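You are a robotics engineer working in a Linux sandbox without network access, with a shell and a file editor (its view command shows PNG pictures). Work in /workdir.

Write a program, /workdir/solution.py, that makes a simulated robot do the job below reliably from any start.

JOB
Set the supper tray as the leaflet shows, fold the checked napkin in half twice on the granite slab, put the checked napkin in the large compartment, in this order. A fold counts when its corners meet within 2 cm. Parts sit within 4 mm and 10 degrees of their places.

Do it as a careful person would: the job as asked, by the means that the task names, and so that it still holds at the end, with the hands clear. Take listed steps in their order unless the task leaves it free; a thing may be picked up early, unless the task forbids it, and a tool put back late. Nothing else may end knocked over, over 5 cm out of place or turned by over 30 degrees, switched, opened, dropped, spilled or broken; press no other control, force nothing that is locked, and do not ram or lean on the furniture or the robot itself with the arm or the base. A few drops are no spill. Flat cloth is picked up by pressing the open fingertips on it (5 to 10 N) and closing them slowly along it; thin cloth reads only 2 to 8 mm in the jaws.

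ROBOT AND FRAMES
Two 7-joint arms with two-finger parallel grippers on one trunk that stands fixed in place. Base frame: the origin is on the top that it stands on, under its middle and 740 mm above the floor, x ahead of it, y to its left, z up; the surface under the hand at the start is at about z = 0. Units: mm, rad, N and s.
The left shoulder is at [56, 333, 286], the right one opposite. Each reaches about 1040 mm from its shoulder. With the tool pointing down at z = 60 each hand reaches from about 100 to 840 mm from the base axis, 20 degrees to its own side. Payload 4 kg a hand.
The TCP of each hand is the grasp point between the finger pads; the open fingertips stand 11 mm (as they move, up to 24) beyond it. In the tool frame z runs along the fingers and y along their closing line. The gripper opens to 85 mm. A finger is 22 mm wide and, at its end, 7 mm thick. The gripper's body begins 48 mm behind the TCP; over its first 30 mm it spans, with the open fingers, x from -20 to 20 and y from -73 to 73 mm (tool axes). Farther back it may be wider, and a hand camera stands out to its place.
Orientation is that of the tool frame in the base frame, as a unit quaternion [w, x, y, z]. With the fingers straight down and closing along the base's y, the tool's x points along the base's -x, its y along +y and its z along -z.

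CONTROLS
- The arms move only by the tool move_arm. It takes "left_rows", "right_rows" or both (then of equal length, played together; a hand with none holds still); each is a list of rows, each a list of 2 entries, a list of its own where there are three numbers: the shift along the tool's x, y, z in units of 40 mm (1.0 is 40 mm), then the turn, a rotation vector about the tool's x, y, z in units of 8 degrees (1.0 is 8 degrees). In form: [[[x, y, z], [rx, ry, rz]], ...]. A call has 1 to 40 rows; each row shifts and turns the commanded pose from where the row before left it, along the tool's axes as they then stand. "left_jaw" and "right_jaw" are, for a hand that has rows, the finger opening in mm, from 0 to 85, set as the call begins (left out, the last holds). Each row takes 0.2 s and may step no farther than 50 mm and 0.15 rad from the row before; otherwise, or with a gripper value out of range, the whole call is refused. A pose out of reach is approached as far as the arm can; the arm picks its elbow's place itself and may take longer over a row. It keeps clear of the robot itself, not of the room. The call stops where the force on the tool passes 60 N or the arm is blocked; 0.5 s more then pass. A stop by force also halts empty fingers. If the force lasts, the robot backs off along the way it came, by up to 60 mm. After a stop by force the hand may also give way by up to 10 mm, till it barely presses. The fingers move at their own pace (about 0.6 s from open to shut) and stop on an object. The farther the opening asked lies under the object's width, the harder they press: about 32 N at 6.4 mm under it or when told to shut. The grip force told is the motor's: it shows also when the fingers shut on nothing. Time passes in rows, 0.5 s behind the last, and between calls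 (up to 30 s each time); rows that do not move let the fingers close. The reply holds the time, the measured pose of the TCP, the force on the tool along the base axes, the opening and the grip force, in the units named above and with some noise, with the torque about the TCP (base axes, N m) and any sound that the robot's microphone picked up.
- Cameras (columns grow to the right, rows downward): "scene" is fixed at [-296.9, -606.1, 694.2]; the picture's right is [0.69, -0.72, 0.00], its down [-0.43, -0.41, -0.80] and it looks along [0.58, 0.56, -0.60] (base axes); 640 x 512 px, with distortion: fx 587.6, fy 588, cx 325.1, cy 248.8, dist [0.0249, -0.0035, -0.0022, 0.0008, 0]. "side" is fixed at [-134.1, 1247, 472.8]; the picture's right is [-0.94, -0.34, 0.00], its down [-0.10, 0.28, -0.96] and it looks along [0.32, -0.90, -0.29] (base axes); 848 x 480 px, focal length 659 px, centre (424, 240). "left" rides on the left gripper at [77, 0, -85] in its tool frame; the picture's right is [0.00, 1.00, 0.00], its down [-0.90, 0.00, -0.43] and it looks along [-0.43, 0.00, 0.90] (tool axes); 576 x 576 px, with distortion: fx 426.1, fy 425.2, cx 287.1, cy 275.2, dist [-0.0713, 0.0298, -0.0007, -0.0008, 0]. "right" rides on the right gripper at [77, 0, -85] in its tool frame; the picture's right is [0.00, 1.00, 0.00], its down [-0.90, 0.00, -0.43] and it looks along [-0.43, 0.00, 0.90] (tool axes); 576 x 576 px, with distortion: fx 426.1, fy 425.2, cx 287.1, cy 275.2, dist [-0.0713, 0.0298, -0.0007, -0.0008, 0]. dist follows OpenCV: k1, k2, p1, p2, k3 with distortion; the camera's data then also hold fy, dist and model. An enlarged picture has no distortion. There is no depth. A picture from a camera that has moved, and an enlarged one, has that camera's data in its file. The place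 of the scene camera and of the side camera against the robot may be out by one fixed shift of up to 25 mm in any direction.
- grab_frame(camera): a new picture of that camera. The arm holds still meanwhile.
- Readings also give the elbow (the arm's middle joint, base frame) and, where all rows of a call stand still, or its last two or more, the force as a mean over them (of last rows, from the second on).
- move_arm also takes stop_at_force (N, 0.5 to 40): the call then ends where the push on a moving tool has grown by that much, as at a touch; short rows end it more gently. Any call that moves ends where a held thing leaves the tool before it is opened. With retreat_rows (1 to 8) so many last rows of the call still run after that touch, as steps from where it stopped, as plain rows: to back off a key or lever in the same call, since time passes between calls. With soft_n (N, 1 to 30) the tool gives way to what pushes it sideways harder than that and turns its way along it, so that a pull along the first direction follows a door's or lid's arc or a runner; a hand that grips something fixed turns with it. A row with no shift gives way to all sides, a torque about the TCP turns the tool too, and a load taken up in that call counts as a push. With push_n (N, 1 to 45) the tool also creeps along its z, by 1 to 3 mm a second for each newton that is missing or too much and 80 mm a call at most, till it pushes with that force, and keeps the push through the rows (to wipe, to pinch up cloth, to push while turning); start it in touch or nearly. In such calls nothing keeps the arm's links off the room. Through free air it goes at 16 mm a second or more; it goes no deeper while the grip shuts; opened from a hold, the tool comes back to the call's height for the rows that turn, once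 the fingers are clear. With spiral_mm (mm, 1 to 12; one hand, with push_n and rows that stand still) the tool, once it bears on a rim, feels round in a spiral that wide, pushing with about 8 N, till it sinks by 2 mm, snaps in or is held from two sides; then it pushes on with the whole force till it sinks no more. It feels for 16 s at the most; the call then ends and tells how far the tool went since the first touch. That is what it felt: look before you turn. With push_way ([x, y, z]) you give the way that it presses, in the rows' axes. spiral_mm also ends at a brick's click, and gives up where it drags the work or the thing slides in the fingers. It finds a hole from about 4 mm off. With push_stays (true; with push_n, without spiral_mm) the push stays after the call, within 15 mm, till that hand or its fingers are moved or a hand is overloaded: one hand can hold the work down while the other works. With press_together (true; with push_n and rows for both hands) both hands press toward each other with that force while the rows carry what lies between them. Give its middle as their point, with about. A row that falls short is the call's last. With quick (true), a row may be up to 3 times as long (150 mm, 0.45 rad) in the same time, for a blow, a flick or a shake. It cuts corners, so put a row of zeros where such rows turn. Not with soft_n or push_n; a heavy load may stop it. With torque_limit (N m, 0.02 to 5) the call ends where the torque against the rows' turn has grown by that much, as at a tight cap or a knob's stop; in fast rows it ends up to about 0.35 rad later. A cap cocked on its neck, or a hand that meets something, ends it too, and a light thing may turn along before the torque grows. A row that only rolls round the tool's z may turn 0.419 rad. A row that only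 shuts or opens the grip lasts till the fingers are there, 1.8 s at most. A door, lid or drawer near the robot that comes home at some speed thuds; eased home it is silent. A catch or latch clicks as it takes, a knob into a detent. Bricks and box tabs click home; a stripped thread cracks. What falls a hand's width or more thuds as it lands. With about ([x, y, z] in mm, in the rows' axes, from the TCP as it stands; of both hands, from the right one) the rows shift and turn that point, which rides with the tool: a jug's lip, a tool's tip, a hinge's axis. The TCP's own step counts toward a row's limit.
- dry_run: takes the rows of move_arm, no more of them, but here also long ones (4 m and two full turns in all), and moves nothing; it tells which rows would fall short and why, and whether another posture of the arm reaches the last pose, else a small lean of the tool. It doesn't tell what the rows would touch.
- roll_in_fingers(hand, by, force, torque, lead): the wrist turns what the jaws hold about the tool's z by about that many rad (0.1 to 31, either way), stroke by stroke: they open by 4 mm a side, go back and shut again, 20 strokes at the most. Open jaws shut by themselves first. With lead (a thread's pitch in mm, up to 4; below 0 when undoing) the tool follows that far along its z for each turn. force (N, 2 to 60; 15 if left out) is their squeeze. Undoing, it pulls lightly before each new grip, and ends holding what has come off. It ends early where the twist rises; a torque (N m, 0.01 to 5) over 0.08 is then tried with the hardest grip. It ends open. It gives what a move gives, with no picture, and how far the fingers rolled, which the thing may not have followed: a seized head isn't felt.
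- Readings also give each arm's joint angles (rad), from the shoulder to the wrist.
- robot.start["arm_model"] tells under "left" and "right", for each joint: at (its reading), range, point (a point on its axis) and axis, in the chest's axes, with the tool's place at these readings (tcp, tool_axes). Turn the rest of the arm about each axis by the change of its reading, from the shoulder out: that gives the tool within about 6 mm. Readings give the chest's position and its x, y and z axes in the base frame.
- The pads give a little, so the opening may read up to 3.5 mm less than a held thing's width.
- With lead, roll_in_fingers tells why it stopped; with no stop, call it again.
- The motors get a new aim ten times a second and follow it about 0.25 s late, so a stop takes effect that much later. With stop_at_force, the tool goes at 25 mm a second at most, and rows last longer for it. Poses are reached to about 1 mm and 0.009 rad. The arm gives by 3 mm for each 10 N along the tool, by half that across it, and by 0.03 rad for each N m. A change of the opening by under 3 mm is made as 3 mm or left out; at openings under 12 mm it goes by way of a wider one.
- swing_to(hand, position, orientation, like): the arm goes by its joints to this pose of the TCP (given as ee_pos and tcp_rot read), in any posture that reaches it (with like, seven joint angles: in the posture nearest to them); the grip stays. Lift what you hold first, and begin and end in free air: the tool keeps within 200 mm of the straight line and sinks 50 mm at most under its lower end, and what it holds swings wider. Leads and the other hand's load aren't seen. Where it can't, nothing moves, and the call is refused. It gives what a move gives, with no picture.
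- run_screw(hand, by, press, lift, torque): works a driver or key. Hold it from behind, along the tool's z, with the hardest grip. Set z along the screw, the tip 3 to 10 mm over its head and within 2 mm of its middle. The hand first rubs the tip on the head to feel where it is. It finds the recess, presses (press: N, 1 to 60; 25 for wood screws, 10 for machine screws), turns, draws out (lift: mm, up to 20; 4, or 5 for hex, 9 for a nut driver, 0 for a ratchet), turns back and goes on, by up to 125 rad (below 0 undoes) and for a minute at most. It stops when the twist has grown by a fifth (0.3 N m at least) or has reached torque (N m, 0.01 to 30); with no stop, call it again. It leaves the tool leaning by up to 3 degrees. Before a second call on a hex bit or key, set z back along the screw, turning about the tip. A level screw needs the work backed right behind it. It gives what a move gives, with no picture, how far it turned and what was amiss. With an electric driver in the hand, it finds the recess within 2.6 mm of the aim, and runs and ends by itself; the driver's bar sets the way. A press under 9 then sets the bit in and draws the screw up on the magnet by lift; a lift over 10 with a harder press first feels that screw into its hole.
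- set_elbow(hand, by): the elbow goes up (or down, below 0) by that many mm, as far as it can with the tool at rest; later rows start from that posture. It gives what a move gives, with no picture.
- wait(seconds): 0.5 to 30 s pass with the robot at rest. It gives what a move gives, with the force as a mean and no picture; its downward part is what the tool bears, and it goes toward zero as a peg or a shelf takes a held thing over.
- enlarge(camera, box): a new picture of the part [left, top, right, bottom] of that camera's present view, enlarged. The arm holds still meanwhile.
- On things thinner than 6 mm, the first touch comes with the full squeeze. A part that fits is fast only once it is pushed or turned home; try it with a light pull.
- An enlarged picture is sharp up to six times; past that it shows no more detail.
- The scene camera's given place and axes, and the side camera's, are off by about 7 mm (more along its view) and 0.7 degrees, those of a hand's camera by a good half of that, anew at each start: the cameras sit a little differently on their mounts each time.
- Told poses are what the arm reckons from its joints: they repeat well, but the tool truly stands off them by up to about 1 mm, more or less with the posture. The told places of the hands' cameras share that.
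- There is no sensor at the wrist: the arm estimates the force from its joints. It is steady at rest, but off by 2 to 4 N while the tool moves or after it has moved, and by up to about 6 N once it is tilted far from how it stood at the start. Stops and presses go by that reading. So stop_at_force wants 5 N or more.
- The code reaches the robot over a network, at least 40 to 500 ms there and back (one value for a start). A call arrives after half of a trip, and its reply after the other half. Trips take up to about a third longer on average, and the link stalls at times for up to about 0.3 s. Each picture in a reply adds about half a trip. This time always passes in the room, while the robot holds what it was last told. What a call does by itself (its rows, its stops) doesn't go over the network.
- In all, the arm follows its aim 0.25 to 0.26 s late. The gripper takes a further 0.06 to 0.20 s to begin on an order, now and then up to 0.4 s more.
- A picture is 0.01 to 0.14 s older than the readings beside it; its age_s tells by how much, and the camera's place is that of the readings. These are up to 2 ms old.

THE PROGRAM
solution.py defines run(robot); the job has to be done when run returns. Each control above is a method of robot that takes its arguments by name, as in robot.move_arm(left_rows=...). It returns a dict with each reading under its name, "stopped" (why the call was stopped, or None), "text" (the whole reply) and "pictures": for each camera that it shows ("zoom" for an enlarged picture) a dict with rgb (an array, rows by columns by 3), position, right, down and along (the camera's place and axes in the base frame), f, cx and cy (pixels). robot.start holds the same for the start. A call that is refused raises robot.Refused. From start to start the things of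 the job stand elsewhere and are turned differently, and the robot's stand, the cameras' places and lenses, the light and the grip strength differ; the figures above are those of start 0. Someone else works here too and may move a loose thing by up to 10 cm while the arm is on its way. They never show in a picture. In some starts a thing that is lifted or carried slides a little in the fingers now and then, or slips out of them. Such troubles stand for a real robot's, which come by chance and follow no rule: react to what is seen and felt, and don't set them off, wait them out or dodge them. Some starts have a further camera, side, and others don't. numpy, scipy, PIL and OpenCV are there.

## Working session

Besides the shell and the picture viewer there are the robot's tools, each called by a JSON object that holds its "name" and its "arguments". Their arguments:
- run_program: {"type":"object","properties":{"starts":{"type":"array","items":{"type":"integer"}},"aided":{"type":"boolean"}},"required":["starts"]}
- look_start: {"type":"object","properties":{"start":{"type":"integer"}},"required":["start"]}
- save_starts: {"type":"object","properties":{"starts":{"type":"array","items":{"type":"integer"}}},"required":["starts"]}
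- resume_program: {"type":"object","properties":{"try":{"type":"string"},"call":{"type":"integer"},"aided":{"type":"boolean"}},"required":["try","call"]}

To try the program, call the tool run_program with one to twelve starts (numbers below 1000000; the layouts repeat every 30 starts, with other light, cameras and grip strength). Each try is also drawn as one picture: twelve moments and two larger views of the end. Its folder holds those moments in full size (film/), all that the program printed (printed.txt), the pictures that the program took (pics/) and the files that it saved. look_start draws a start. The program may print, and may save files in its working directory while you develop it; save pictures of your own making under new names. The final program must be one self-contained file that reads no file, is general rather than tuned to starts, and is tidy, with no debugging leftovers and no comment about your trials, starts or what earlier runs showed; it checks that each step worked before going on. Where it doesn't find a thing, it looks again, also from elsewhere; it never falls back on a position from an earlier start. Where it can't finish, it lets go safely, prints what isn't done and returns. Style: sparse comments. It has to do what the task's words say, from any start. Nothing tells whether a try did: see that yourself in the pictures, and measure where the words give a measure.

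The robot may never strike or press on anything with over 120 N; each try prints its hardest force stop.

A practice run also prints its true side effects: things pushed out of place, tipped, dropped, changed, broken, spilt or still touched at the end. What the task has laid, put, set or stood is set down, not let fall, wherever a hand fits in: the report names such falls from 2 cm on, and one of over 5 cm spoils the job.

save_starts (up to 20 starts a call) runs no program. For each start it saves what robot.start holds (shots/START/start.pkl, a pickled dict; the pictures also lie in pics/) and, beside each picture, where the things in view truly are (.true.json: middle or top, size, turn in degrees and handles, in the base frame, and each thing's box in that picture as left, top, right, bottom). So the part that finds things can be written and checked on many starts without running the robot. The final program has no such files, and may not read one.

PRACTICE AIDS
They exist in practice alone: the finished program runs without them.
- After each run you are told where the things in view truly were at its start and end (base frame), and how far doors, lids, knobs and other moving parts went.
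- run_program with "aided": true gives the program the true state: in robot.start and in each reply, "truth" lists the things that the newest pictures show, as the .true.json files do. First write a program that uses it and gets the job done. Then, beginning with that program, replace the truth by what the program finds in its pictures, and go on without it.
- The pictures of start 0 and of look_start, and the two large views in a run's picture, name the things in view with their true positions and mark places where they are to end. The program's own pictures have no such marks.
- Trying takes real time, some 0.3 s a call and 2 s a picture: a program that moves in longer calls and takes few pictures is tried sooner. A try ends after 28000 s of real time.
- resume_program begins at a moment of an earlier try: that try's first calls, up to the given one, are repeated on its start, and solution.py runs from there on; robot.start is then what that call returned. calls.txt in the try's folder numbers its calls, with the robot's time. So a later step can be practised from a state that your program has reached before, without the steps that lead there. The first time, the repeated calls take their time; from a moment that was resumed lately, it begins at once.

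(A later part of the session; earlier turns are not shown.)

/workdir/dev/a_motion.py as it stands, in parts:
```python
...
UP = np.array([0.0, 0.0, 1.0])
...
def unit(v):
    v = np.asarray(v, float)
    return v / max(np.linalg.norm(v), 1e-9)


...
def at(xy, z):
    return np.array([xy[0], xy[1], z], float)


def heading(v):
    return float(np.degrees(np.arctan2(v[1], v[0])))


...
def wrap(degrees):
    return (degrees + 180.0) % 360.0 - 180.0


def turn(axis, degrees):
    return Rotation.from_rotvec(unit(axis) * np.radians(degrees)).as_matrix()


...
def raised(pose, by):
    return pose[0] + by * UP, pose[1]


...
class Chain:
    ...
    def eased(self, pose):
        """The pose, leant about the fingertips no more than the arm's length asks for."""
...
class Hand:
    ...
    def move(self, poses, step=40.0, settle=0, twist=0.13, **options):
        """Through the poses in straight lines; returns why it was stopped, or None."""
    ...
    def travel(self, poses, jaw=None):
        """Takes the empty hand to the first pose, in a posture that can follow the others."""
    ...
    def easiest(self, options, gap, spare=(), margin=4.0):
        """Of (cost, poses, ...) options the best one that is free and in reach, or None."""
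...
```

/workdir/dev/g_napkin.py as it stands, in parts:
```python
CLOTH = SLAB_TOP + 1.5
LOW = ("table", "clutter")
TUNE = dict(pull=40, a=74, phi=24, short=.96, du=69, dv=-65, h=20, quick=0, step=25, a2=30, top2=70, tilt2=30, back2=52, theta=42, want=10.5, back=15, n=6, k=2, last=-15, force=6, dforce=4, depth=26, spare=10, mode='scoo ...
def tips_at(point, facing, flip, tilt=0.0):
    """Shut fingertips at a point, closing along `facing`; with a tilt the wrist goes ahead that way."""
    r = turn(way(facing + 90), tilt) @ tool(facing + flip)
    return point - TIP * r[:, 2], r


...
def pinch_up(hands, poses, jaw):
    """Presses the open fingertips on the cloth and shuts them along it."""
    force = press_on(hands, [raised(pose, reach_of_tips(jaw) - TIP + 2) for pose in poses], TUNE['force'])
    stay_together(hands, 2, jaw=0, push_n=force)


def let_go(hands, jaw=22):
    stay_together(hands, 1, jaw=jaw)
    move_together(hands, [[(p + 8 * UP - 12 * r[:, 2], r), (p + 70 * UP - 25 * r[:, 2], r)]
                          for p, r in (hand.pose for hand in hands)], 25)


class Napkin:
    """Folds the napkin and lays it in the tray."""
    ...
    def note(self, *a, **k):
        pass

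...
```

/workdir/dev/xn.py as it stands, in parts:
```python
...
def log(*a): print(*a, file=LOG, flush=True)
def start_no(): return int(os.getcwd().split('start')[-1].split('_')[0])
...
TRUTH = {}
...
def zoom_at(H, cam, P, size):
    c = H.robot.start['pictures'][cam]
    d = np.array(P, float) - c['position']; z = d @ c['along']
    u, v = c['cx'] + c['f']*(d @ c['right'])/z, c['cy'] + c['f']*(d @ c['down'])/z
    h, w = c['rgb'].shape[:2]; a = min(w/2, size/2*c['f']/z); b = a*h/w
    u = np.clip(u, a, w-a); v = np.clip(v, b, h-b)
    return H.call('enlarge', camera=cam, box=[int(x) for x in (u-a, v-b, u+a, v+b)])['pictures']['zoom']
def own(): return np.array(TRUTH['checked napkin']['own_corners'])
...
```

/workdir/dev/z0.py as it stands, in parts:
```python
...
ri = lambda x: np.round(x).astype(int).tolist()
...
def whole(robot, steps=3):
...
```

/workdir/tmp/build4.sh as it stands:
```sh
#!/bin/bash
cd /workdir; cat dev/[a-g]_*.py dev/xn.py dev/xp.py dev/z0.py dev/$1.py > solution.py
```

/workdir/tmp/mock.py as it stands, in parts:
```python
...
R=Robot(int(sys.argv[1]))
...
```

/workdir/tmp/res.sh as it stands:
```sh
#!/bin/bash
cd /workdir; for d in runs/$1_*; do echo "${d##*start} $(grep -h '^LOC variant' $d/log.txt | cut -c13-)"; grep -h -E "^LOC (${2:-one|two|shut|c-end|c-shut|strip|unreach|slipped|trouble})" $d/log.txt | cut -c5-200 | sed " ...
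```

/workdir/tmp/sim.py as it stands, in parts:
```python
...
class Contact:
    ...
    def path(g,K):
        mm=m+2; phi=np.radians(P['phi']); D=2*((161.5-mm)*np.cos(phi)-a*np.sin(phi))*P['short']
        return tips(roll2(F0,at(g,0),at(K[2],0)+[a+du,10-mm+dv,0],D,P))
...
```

View /workdir/tmp/m1.png

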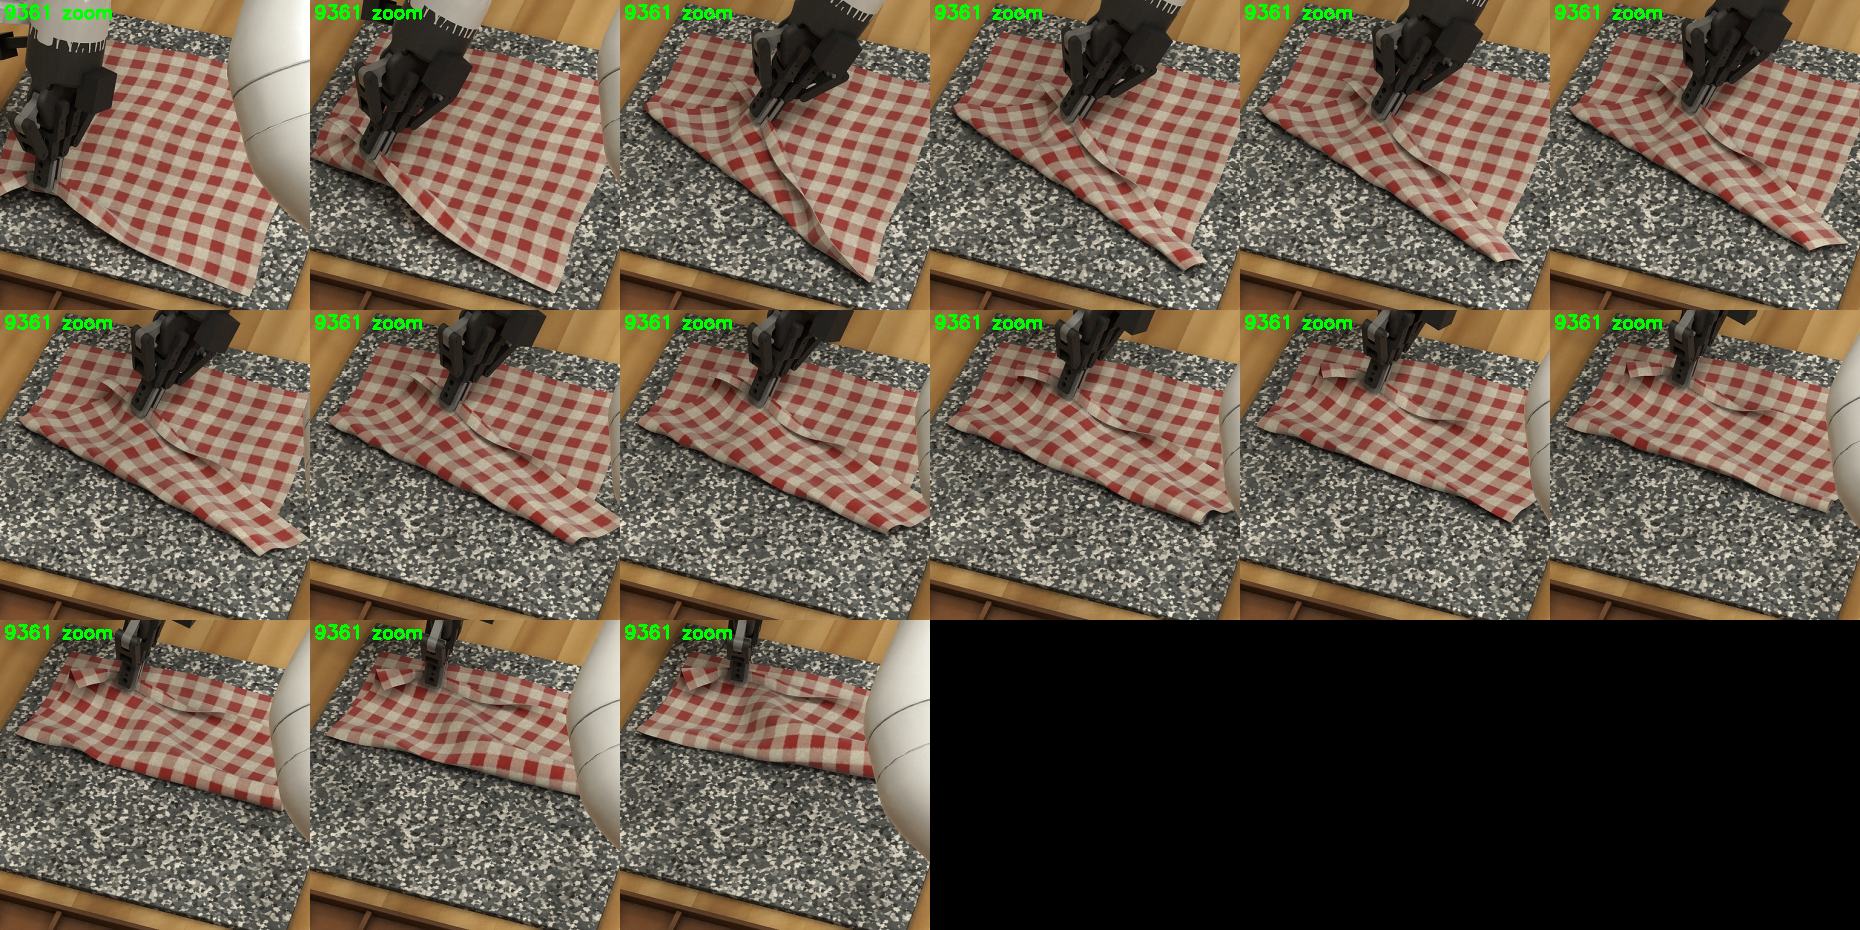

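```bash
cd /workdir && cat > dev/z3.py <<'EOF'
TUNE.update(f=4, kind='v', j2=28, in2=12, e2=0, h3=14)
def state(N, tag, C0):
    C = own()[N.order]; log('LOC', tag, [ri(np.append((c - C[2]) @ N.vw.T, c[2])) for c in C], 'top', int(TRUTH['checked napkin']['top_z']))
def twostep(N, plans, **options):
    (H, path), = plans
    H.travel(path, jaw=36); pinch_up([H], path[1:2], 36); N.note('shut', [H]); C0 = own()[N.order]
    ps = path[2:5 + TUNE['f']]; ps[-1] = raised(ps[-1], -8)
    H.move(ps, step=25); let_go([H]); state(N, 'part', C0); zoom_at(H, 'scene', at(C0.mean(0), 10), 430)
    K1, K2, K3, K4 = [at(c, 0) for c in own()[N.order]]; u = unit(K4 - K3); v = unit(N.ahead - (N.ahead @ u)*u); piv = K3 - 161.5*v
    ang = wrap(heading(K2 - piv) - heading(K4 - piv)); R = turn(UP, ang); u2, v2 = R @ u, R @ v; j, a2 = TUNE['j2'], TUNE['in2']
    out, off = dict(v=(v2, -a2*u2 - j/2*v2), u=(u2, -a2*v2 - j/2*u2), d=(unit(u2 + v2), -(j/2 + 4)*unit(u2 + v2)))[TUNE['kind']]
    g = K2 + off; end = K4 + R.T @ (off - (j/2 - 2)*out) + TUNE['e2']*v
    def P(s):
        base = piv + turn(UP, -ang*s) @ (g - piv); return base + s*(end - (piv + R.T @ (g - piv)))
    marks = [(0, 50), (0, 0), (0.05, TUNE['h3']), (0.33, TUNE['h3']), (0.66, TUNE['h3']), (1, 10)]
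    paths = [[H.chain.eased(tips_at(at(P(s), CLOTH + z), heading(out) - ang*s, flip, 0)) for s, z in marks] for flip in (90, -90)]
    best = H.easiest([(0, p) for p in paths], j, LOW)
    if not best: log('LOC trouble reach'); return
    W = best[1]; H.travel(W, jaw=j); pinch_up([H], W[1:2], j); state(N, 'shut-b %.1f' % H.gap, C0)
    H.move(W[2:], step=20); state(N, 'held-b', C0); zoom_at(H, 'scene', at(C0.mean(0), 10), 430); let_go([H])
Napkin.carry_over = twostep
V = [dict(f=3), dict(f=4), dict(f=3, kind='u'), dict(f=4, kind='u'), dict(f=4, kind='d', j2=34), dict(f=2, kind='d', j2=34)]
def run(robot):
    v = V[(start_no()//30) % 6]; TUNE.update(v); log('LOC variant', v); whole(robot, 1)
EOF
bash tmp/build4.sh z3; for s in 9721 9751 9781 9811 9841 9871; do python tmp/mock.py $s > /dev/null 2>tmp/err.txt; echo $s $(grep -E "trouble|held-b" tmp/mk_start$s/log.txt | tail -1 | cut -c1-100) $(tail -1 tmp/err.txt); done
```

```text
9721 LOC held-b [[0, 0, 9], [-8, -323, 9], [0, 0, 9], [-8, -323, 9]] top 11
9751 LOC held-b [[0, 0, 9], [-8, -323, 9], [0, 0, 9], [-8, -323, 9]] top 11
9781 LOC held-b [[0, 0, 9], [-8, -323, 9], [0, 0, 9], [-8, -323, 9]] top 11
9811 LOC held-b [[0, 0, 9], [-8, -323, 9], [0, 0, 9], [-8, -323, 9]] top 11
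9841 LOC held-b [[0, 0, 9], [-8, -323, 9], [0, 0, 9], [-8, -323, 9]] top 11
9871 LOC held-b [[0, 0, 9], [-8, -323, 9], [0, 0, 9], [-8, -323, 9]] top 11
```

{"name": "run_program", "arguments": {"starts": [9721,9751,9781,9811,9841,9871], "aided": true}}

```text
start 9721: the program ran to its end; ended at 70 s after 30 calls; force stops 0; side effects: none; picture: runs/042_start9721/film.png
truly, at the start (base frame, mm): soup cup middle [119.0, -215.0, 34.0], turned -61.0 degrees; soup cup cover middle [304.0, -238.0, 17.0], turned -103.0 degrees; salt pot middle [503.0, -54.0, 27.0], turned 155.0 degrees; pepper pot middle [505.0, -152.0, 27.0], turned -71.0 degrees; relish dish middle [434.0, -202.0, 16.0], turned -82.0 degrees; beech soup spoon middle [233.0, -122.0, 7.0], turned -121.0 degrees; checked napkin middle [371.0, -806.0, 8.0], its own corners [[209.0, -634.0, 9.0], [202.0, -958.0, 9.0], [525.0, -972.0, 9.0], [532.0, -648.0, 9.0]], 100% lying open; granite slab top [371.0, -806.0, 8.0], turned -91.0 degrees; large compartment top [301.0, -404.0, 6.0], turned -91.0 degrees; empanada middle [422.0, 59.0, 23.0], turned -88.0 degrees; supper tray middle [357.0, -435.0, 9.0], turned -91.0 degrees; leaflet middle [646.0, -390.0, 133.0], turned -91.0 degrees; empanada middle [340.0, 60.0, 23.0], turned -97.0 degrees; walnut board middle [340.0, 60.0, 6.0], turned -91.0 degrees; white pizza box right front ear middle [468.0, 249.0, 2.0], turned to -0.0 degrees (shut 90.0, open 0.0); white pizza box inner wall middle [352.0, 198.0, 2.0], turned to 0.0 degrees (shut 90.0, open 0.0)
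truly, at the end (base frame, mm): soup cup middle [119.0, -215.0, 34.0], turned -61.0 degrees; soup cup cover middle [304.0, -238.0, 17.0], turned -103.0 degrees; salt pot middle [503.0, -54.0, 27.0], turned 155.0 degrees; pepper pot middle [505.0, -152.0, 27.0], turned -71.0 degrees; relish dish middle [434.0, -202.0, 16.0], turned -82.0 degrees; beech soup spoon middle [233.0, -122.0, 7.0], turned -121.0 degrees; checked napkin middle [365.0, -835.0, 10.0], its own corners [[176.0, -777.0, 9.0], [213.0, -951.0, 9.0], [536.0, -947.0, 9.0], [456.0, -917.0, 13.0]], 67% lying open; granite slab top [371.0, -806.0, 8.0], turned -91.0 degrees; large compartment top [301.0, -404.0, 6.0], turned -91.0 degrees
truly, parts that move: white pizza box right front ear turns from 90 (shut) to 0 (open) degrees: -0 at the start, -0 to -0 on the way, -0 at the end; white pizza box inner wall turns from 90 (shut) to 0 (open) degrees: 0 at the start, 0 to 0 on the way, 0 at the end; white pizza box lid flap turns from 90 (shut) to 0 (open) degrees: 0 at the start, 0 to 0 on the way, 0 at the end; white pizza box left lid wing turns from 90 (shut) to 0 (open) degrees: 0 at the start, 0 to 0 on the way, 0 at the end; white pizza box lid turns from 90 (shut) to 0 (open) degrees: 0 at the start, 0 to 0 on the way, 0 at the end; white pizza box left back ear turns from 90 (shut) to 0 (open) degrees: 0 at the start, 0 to 0 on the way, 0 at the end; white pizza box back wall turns from 90 (shut) to 0 (open) degrees: -0 at the start, -0 to -0 on the way, -0 at the end

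start 9751: the program ran to its end; ended at 70 s after 30 calls; force stops 0; side effects: none; picture: runs/042_start9751/film.png
truly, at the start (base frame, mm): soup cup middle [119.0, -215.0, 34.0], turned -61.0 degrees; soup cup cover middle [304.0, -238.0, 17.0], turned -103.0 degrees; salt pot middle [503.0, -54.0, 27.0], turned 155.0 degrees; pepper pot middle [505.0, -152.0, 27.0], turned -71.0 degrees; relish dish middle [434.0, -202.0, 16.0], turned -82.0 degrees; beech soup spoon middle [233.0, -122.0, 7.0], turned -121.0 degrees; checked napkin middle [371.0, -806.0, 8.0], its own corners [[209.0, -634.0, 9.0], [202.0, -958.0, 9.0], [525.0, -972.0, 9.0], [532.0, -648.0, 9.0]], 100% lying open; granite slab top [371.0, -806.0, 8.0], turned -91.0 degrees; large compartment top [301.0, -404.0, 6.0], turned -91.0 degrees; supper tray middle [357.0, -435.0, 9.0], turned -91.0 degrees; leaflet middle [646.0, -390.0, 133.0], turned -91.0 degrees; empanada middle [422.0, 59.0, 23.0], turned -88.0 degrees; empanada middle [340.0, 60.0, 23.0], turned -97.0 degrees; walnut board middle [340.0, 60.0, 6.0], turned -91.0 degrees; white pizza box right front ear middle [468.0, 249.0, 2.0], turned to -0.0 degrees (shut 90.0, open 0.0); empanada middle [258.0, 61.0, 23.0], turned -86.0 degrees
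truly, at the end (base frame, mm): soup cup middle [119.0, -215.0, 34.0], turned -61.0 degrees; soup cup cover middle [304.0, -238.0, 17.0], turned -103.0 degrees; salt pot middle [503.0, -54.0, 27.0], turned 155.0 degrees; pepper pot middle [505.0, -152.0, 27.0], turned -71.0 degrees; relish dish middle [434.0, -202.0, 16.0], turned -82.0 degrees; beech soup spoon middle [233.0, -122.0, 7.0], turned -121.0 degrees; checked napkin middle [369.0, -846.0, 11.0], its own corners [[182.0, -810.0, 9.0], [211.0, -949.0, 9.0], [533.0, -959.0, 9.0], [474.0, -933.0, 13.0]], 65% lying open; granite slab top [371.0, -806.0, 8.0], turned -91.0 degrees; large compartment top [301.0, -404.0, 6.0], turned -91.0 degrees
truly, parts that move: white pizza box right front ear turns from 90 (shut) to 0 (open) degrees: -0 at the start, -0 to -0 on the way, -0 at the end; white pizza box left lid wing turns from 90 (shut) to 0 (open) degrees: 0 at the start, 0 to 0 on the way, 0 at the end; white pizza box lid turns from 90 (shut) to 0 (open) degrees: 0 at the start, 0 to 0 on the way, 0 at the end; white pizza box left back ear turns from 90 (shut) to 0 (open) degrees: 0 at the start, 0 to 0 on the way, 0 at the end; white pizza box right lid wing turns from 90 (shut) to 0 (open) degrees: 0 at the start, 0 to 0 on the way, 0 at the end; white pizza box back wall turns from 90 (shut) to 0 (open) degrees: -0 at the start, -0 to -0 on the way, -0 at the end

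start 9781: the program ran to its end; ended at 71 s after 32 calls; force stops 0; side effects: none; picture: runs/042_start9781/film.png
truly, at the start (base frame, mm): soup cup middle [119.0, -215.0, 34.0], turned -61.0 degrees; soup cup cover middle [304.0, -238.0, 17.0], turned -103.0 degrees; salt pot middle [503.0, -54.0, 27.0], turned 155.0 degrees; pepper pot middle [505.0, -152.0, 27.0], turned -71.0 degrees; relish dish middle [434.0, -202.0, 16.0], turned -82.0 degrees; beech soup spoon middle [233.0, -122.0, 7.0], turned -121.0 degrees; checked napkin middle [371.0, -806.0, 8.0], its own corners [[209.0, -634.0, 9.0], [202.0, -958.0, 9.0], [525.0, -972.0, 9.0], [532.0, -648.0, 9.0]], 100% lying open; granite slab top [371.0, -806.0, 8.0], turned -91.0 degrees; large compartment top [301.0, -404.0, 6.0], turned -91.0 degrees; empanada middle [422.0, 59.0, 23.0], turned -88.0 degrees; supper tray middle [357.0, -435.0, 9.0], turned -91.0 degrees; empanada middle [340.0, 60.0, 23.0], turned -97.0 degrees; walnut board middle [340.0, 60.0, 6.0], turned -91.0 degrees; leaflet middle [646.0, -390.0, 133.0], turned -91.0 degrees; white pizza box right front ear middle [468.0, 249.0, 2.0], turned to -0.0 degrees (shut 90.0, open 0.0); empanada middle [258.0, 61.0, 23.0], turned -86.0 degrees
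truly, at the end (base frame, mm): soup cup middle [119.0, -215.0, 34.0], turned -61.0 degrees; soup cup cover middle [304.0, -238.0, 17.0], turned -103.0 degrees; salt pot middle [503.0, -54.0, 27.0], turned 155.0 degrees; pepper pot middle [505.0, -152.0, 27.0], turned -71.0 degrees; relish dish middle [434.0, -202.0, 16.0], turned -82.0 degrees; beech soup spoon middle [233.0, -122.0, 7.0], turned -121.0 degrees; checked napkin middle [364.0, -833.0, 10.0], its own corners [[183.0, -763.0, 9.0], [209.0, -946.0, 9.0], [533.0, -952.0, 9.0], [445.0, -918.0, 12.0]], 69% lying open; granite slab top [371.0, -806.0, 8.0], turned -91.0 degrees; large compartment top [301.0, -404.0, 6.0], turned -91.0 degrees
truly, parts that move: white pizza box right front ear turns from 90 (shut) to 0 (open) degrees: -0 at the start, -0 to -0 on the way, -0 at the end; white pizza box lid turns from 90 (shut) to 0 (open) degrees: 0 at the start, 0 to 0 on the way, 0 at the end; white pizza box right lid wing turns from 90 (shut) to 0 (open) degrees: 0 at the start, 0 to 0 on the way, 0 at the end; white pizza box back wall turns from 90 (shut) to 0 (open) degrees: -0 at the start, -0 to -0 on the way, -0 at the end

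start 9811: the program ran to its end; ended at 75 s after 32 calls; force stops 0; side effects: none; picture: runs/042_start9811/film.png
truly, at the start (base frame, mm): soup cup middle [119.0, -215.0, 34.0], turned -61.0 degrees; soup cup cover middle [304.0, -238.0, 17.0], turned -103.0 degrees; salt pot middle [503.0, -54.0, 27.0], turned 155.0 degrees; pepper pot middle [505.0, -152.0, 27.0], turned -71.0 degrees; relish dish middle [434.0, -202.0, 16.0], turned -82.0 degrees; beech soup spoon middle [233.0, -122.0, 7.0], turned -121.0 degrees; checked napkin middle [371.0, -806.0, 8.0], its own corners [[209.0, -634.0, 9.0], [202.0, -958.0, 9.0], [525.0, -972.0, 9.0], [532.0, -648.0, 9.0]], 100% lying open; granite slab top [371.0, -806.0, 8.0], turned -91.0 degrees; large compartment top [301.0, -404.0, 6.0], turned -91.0 degrees; supper tray middle [357.0, -435.0, 9.0], turned -91.0 degrees; leaflet middle [646.0, -390.0, 133.0], turned -91.0 degrees; empanada middle [422.0, 59.0, 23.0], turned -88.0 degrees; empanada middle [340.0, 60.0, 23.0], turned -97.0 degrees; walnut board middle [340.0, 60.0, 6.0], turned -91.0 degrees; empanada middle [258.0, 61.0, 23.0], turned -86.0 degrees; white pizza box right front ear middle [468.0, 249.0, 2.0], turned to -0.0 degrees (shut 90.0, open 0.0)
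truly, at the end (base frame, mm): soup cup middle [119.0, -215.0, 34.0], turned -61.0 degrees; soup cup cover middle [304.0, -238.0, 17.0], turned -103.0 degrees; salt pot middle [503.0, -54.0, 27.0], turned 155.0 degrees; pepper pot middle [505.0, -152.0, 27.0], turned -71.0 degrees; relish dish middle [434.0, -202.0, 16.0], turned -82.0 degrees; beech soup spoon middle [233.0, -122.0, 7.0], turned -121.0 degrees; checked napkin middle [364.0, -869.0, 11.0], its own corners [[233.0, -935.0, 14.0], [230.0, -996.0, 9.0], [546.0, -939.0, 9.0], [477.0, -933.0, 13.0]], 60% lying open; granite slab top [371.0, -806.0, 8.0], turned -91.0 degrees; large compartment top [301.0, -404.0, 6.0], turned -91.0 degrees
truly, parts that move: white pizza box right front ear turns from 90 (shut) to 0 (open) degrees: -0 at the start, -0 to -0 on the way, -0 at the end; white pizza box lid flap turns from 90 (shut) to 0 (open) degrees: 0 at the start, 0 to 0 on the way, 0 at the end; white pizza box left lid wing turns from 90 (shut) to 0 (open) degrees: 0 at the start, 0 to 0 on the way, 0 at the end; white pizza box lid turns from 90 (shut) to 0 (open) degrees: 0 at the start, 0 to 0 on the way, 0 at the end; white pizza box left back ear turns from 90 (shut) to 0 (open) degrees: 0 at the start, 0 to 0 on the way, 0 at the end; white pizza box right lid wing turns from 90 (shut) to 0 (open) degrees: 0 at the start, 0 to 0 on the way, 0 at the end

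start 9841: the program ran to its end; ended at 69 s after 30 calls; force stops 0; side effects: none; picture: runs/042_start9841/film.png
truly, at the start (base frame, mm): soup cup middle [119.0, -215.0, 34.0], turned -61.0 degrees; soup cup cover middle [304.0, -238.0, 17.0], turned -103.0 degrees; salt pot middle [503.0, -54.0, 27.0], turned 155.0 degrees; pepper pot middle [505.0, -152.0, 27.0], turned -71.0 degrees; relish dish middle [434.0, -202.0, 16.0], turned -82.0 degrees; beech soup spoon middle [233.0, -122.0, 7.0], turned -121.0 degrees; checked napkin middle [371.0, -806.0, 8.0], its own corners [[209.0, -634.0, 9.0], [202.0, -958.0, 9.0], [525.0, -972.0, 9.0], [532.0, -648.0, 9.0]], 100% lying open; granite slab top [371.0, -806.0, 8.0], turned -91.0 degrees; large compartment top [301.0, -404.0, 6.0], turned -91.0 degrees; empanada middle [340.0, 60.0, 23.0], turned -97.0 degrees; empanada middle [422.0, 59.0, 23.0], turned -88.0 degrees; walnut board middle [340.0, 60.0, 6.0], turned -91.0 degrees; empanada middle [258.0, 61.0, 23.0], turned -86.0 degrees; supper tray middle [357.0, -435.0, 9.0], turned -91.0 degrees; leaflet middle [646.0, -390.0, 133.0], turned -91.0 degrees; white pizza box inner wall middle [352.0, 198.0, 2.0], turned to 0.0 degrees (shut 90.0, open 0.0)
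truly, at the end (base frame, mm): soup cup middle [119.0, -215.0, 34.0], turned -61.0 degrees; soup cup cover middle [304.0, -238.0, 17.0], turned -103.0 degrees; salt pot middle [503.0, -54.0, 27.0], turned 155.0 degrees; pepper pot middle [505.0, -152.0, 27.0], turned -71.0 degrees; relish dish middle [434.0, -202.0, 16.0], turned -82.0 degrees; beech soup spoon middle [233.0, -122.0, 7.0], turned -121.0 degrees; checked napkin middle [362.0, -841.0, 11.0], its own corners [[191.0, -781.0, 9.0], [207.0, -948.0, 9.0], [531.0, -948.0, 9.0], [441.0, -824.0, 10.0]], 63% lying open; granite slab top [371.0, -806.0, 8.0], turned -91.0 degrees; large compartment top [301.0, -404.0, 6.0], turned -91.0 degrees
truly, parts that move: white pizza box inner wall turns from 90 (shut) to 0 (open) degrees: 0 at the start, 0 to 0 on the way, 0 at the end

start 9871: the program ran to its end; ended at 74 s after 30 calls; force stops 0; side effects: none; picture: runs/042_start9871/film.png
truly, at the start (base frame, mm): soup cup middle [119.0, -215.0, 34.0], turned -61.0 degrees; soup cup cover middle [304.0, -238.0, 17.0], turned -103.0 degrees; salt pot middle [503.0, -54.0, 27.0], turned 155.0 degrees; pepper pot middle [505.0, -152.0, 27.0], turned -71.0 degrees; relish dish middle [434.0, -202.0, 16.0], turned -82.0 degrees; beech soup spoon middle [233.0, -122.0, 7.0], turned -121.0 degrees; checked napkin middle [371.0, -806.0, 8.0], its own corners [[209.0, -634.0, 9.0], [202.0, -958.0, 9.0], [525.0, -972.0, 9.0], [532.0, -648.0, 9.0]], 100% lying open; granite slab top [371.0, -806.0, 8.0], turned -91.0 degrees; large compartment top [301.0, -404.0, 6.0], turned -91.0 degrees; empanada middle [422.0, 59.0, 23.0], turned -88.0 degrees; supper tray middle [357.0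, -435.0, 9.0], turned -91.0 degrees; leaflet middle [646.0, -390.0, 133.0], turned -91.0 degrees; empanada middle [340.0, 60.0, 23.0], turned -97.0 degrees; walnut board middle [340.0, 60.0, 6.0], turned -91.0 degrees; white pizza box right front ear middle [468.0, 249.0, 2.0], turned to -0.0 degrees (shut 90.0, open 0.0); empanada middle [258.0, 61.0, 23.0], turned -86.0 degrees
truly, at the end (base frame, mm): soup cup middle [119.0, -215.0, 34.0], turned -61.0 degrees; soup cup cover middle [304.0, -238.0, 17.0], turned -103.0 degrees; salt pot middle [503.0, -54.0, 27.0], turned 155.0 degrees; pepper pot middle [505.0, -152.0, 27.0], turned -71.0 degrees; relish dish middle [434.0, -202.0, 16.0], turned -82.0 degrees; beech soup spoon middle [233.0, -122.0, 7.0], turned -121.0 degrees; checked napkin middle [356.0, -824.0, 10.0], its own corners [[178.0, -719.0, 9.0], [206.0, -952.0, 9.0], [530.0, -945.0, 9.0], [429.0, -898.0, 15.0]], 72% lying open; granite slab top [371.0, -806.0, 8.0], turned -91.0 degrees; large compartment top [301.0, -404.0, 6.0], turned -91.0 degrees
truly, parts that move: white pizza box right front ear turns from 90 (shut) to 0 (open) degrees: -0 at the start, -0 to -0 on the way, -0 at the end; white pizza box lid flap turns from 90 (shut) to 0 (open) degrees: 0 at the start, 0 to 0 on the way, 0 at the end; white pizza box left lid wing turns from 90 (shut) to 0 (open) degrees: 0 at the start, 0 to 0 on the way, 0 at the end; white pizza box lid turns from 90 (shut) to 0 (open) degrees: 0 at the start, 0 to 0 on the way, 0 at the end; white pizza box left back ear turns from 90 (shut) to 0 (open) degrees: 0 at the start, 0 to 0 on the way, 0 at the end; white pizza box right lid wing turns from 90 (shut) to 0 (open) degrees: 0 at the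 start, 0 to 0 on the way, 0 at the end
```

```bash
cd /workdir && bash tmp/res.sh 042 'part|shut-b|held-b|one|trouble'; python tmp/tagm.py 042 6 310 'zoom,one'
```

```text
9721 {'f': 3}
   part [[-31,-81,13],[-175,-359,9],[0,0,9],[0,-323,9]] top 27
   shut-b 0.0 [[-29,-81,13],[-174,-356,8],[0,0,9],[7,-323,9]] top 30
   held-b [[-29,-81,13],[-166,-363,9],[0,0,9],[7,-323,9]] top 26
   one  1-3 [-29,-81] 2-4 [-174,-40] top 26 
9751 {'f': 4}
   part [[-26,-60,13],[-155,-353,9],[0,0,9],[-8,-322,9]] top 33
   shut-b 0.0 [[-25,-60,13],[-151,-354,8],[0,0,9],[-5,-322,9]] top 32
   held-b [[-25,-60,13],[-144,-356,9],[0,0,9],[-5,-322,9]] top 29
   one  1-3 [-25,-60] 2-4 [-139,-34] top 29 
9781 {'f': 3, 'kind': 'u'}
   part [[-33,-83,12],[-180,-360,9],[0,0,9],[1,-324,9]] top 28
   shut-b 0.0 [[-32,-89,12],[-174,-347,8],[0,0,9],[1,-324,9]] top 31
   held-b [[-32,-89,12],[-181,-357,9],[0,0,9],[1,-324,9]] top 25
   one  1-3 [-32,-89] 2-4 [-182,-33] top 25 
9811 {'f': 4, 'kind': 'u'}
   part [[-23,-60,13],[-129,-359,9],[0,0,9],[-2,-322,9]] top 27
   shut-b 0.9 [[-19,-68,13],[-126,-344,8],[0,0,9],[-2,-323,9]] top 26
   held-b [[-5,-69,13],[8,-303,9],[0,0,9],[63,-313,9]] top 33
   one  1-3 [-5,-69] 2-4 [-61,0] top 30 
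9841 {'f': 4, 'kind': 'd', 'j2': 34}
   part [[-124,-87,10],[-168,-342,9],[0,0,9],[-3,-323,9]] top 35
   shut-b 6.5 [[-122,-95,10],[-167,-339,8],[0,0,9],[6,-324,9]] top 26
   held-b [[-122,-94,10],[-161,-345,9],[0,0,9],[6,-324,9]] top 26
   one  1-3 [-122,-94] 2-4 [-167,-21] top 26 
9871 {'f': 2, 'kind': 'd', 'j2': 34}
   part [[-47,-100,14],[-232,-355,9],[0,0,9],[2,-323,9]] top 26
   shut-b 0.0 [[-45,-102,15],[-221,-354,9],[0,0,9],[13,-324,9]] top 27
   held-b [[-45,-102,15],[-220,-358,9],[0,0,9],[13,-324,9]] top 27
   one  1-3 [-45,-102] 2-4 [-232,-34] top 27 
```

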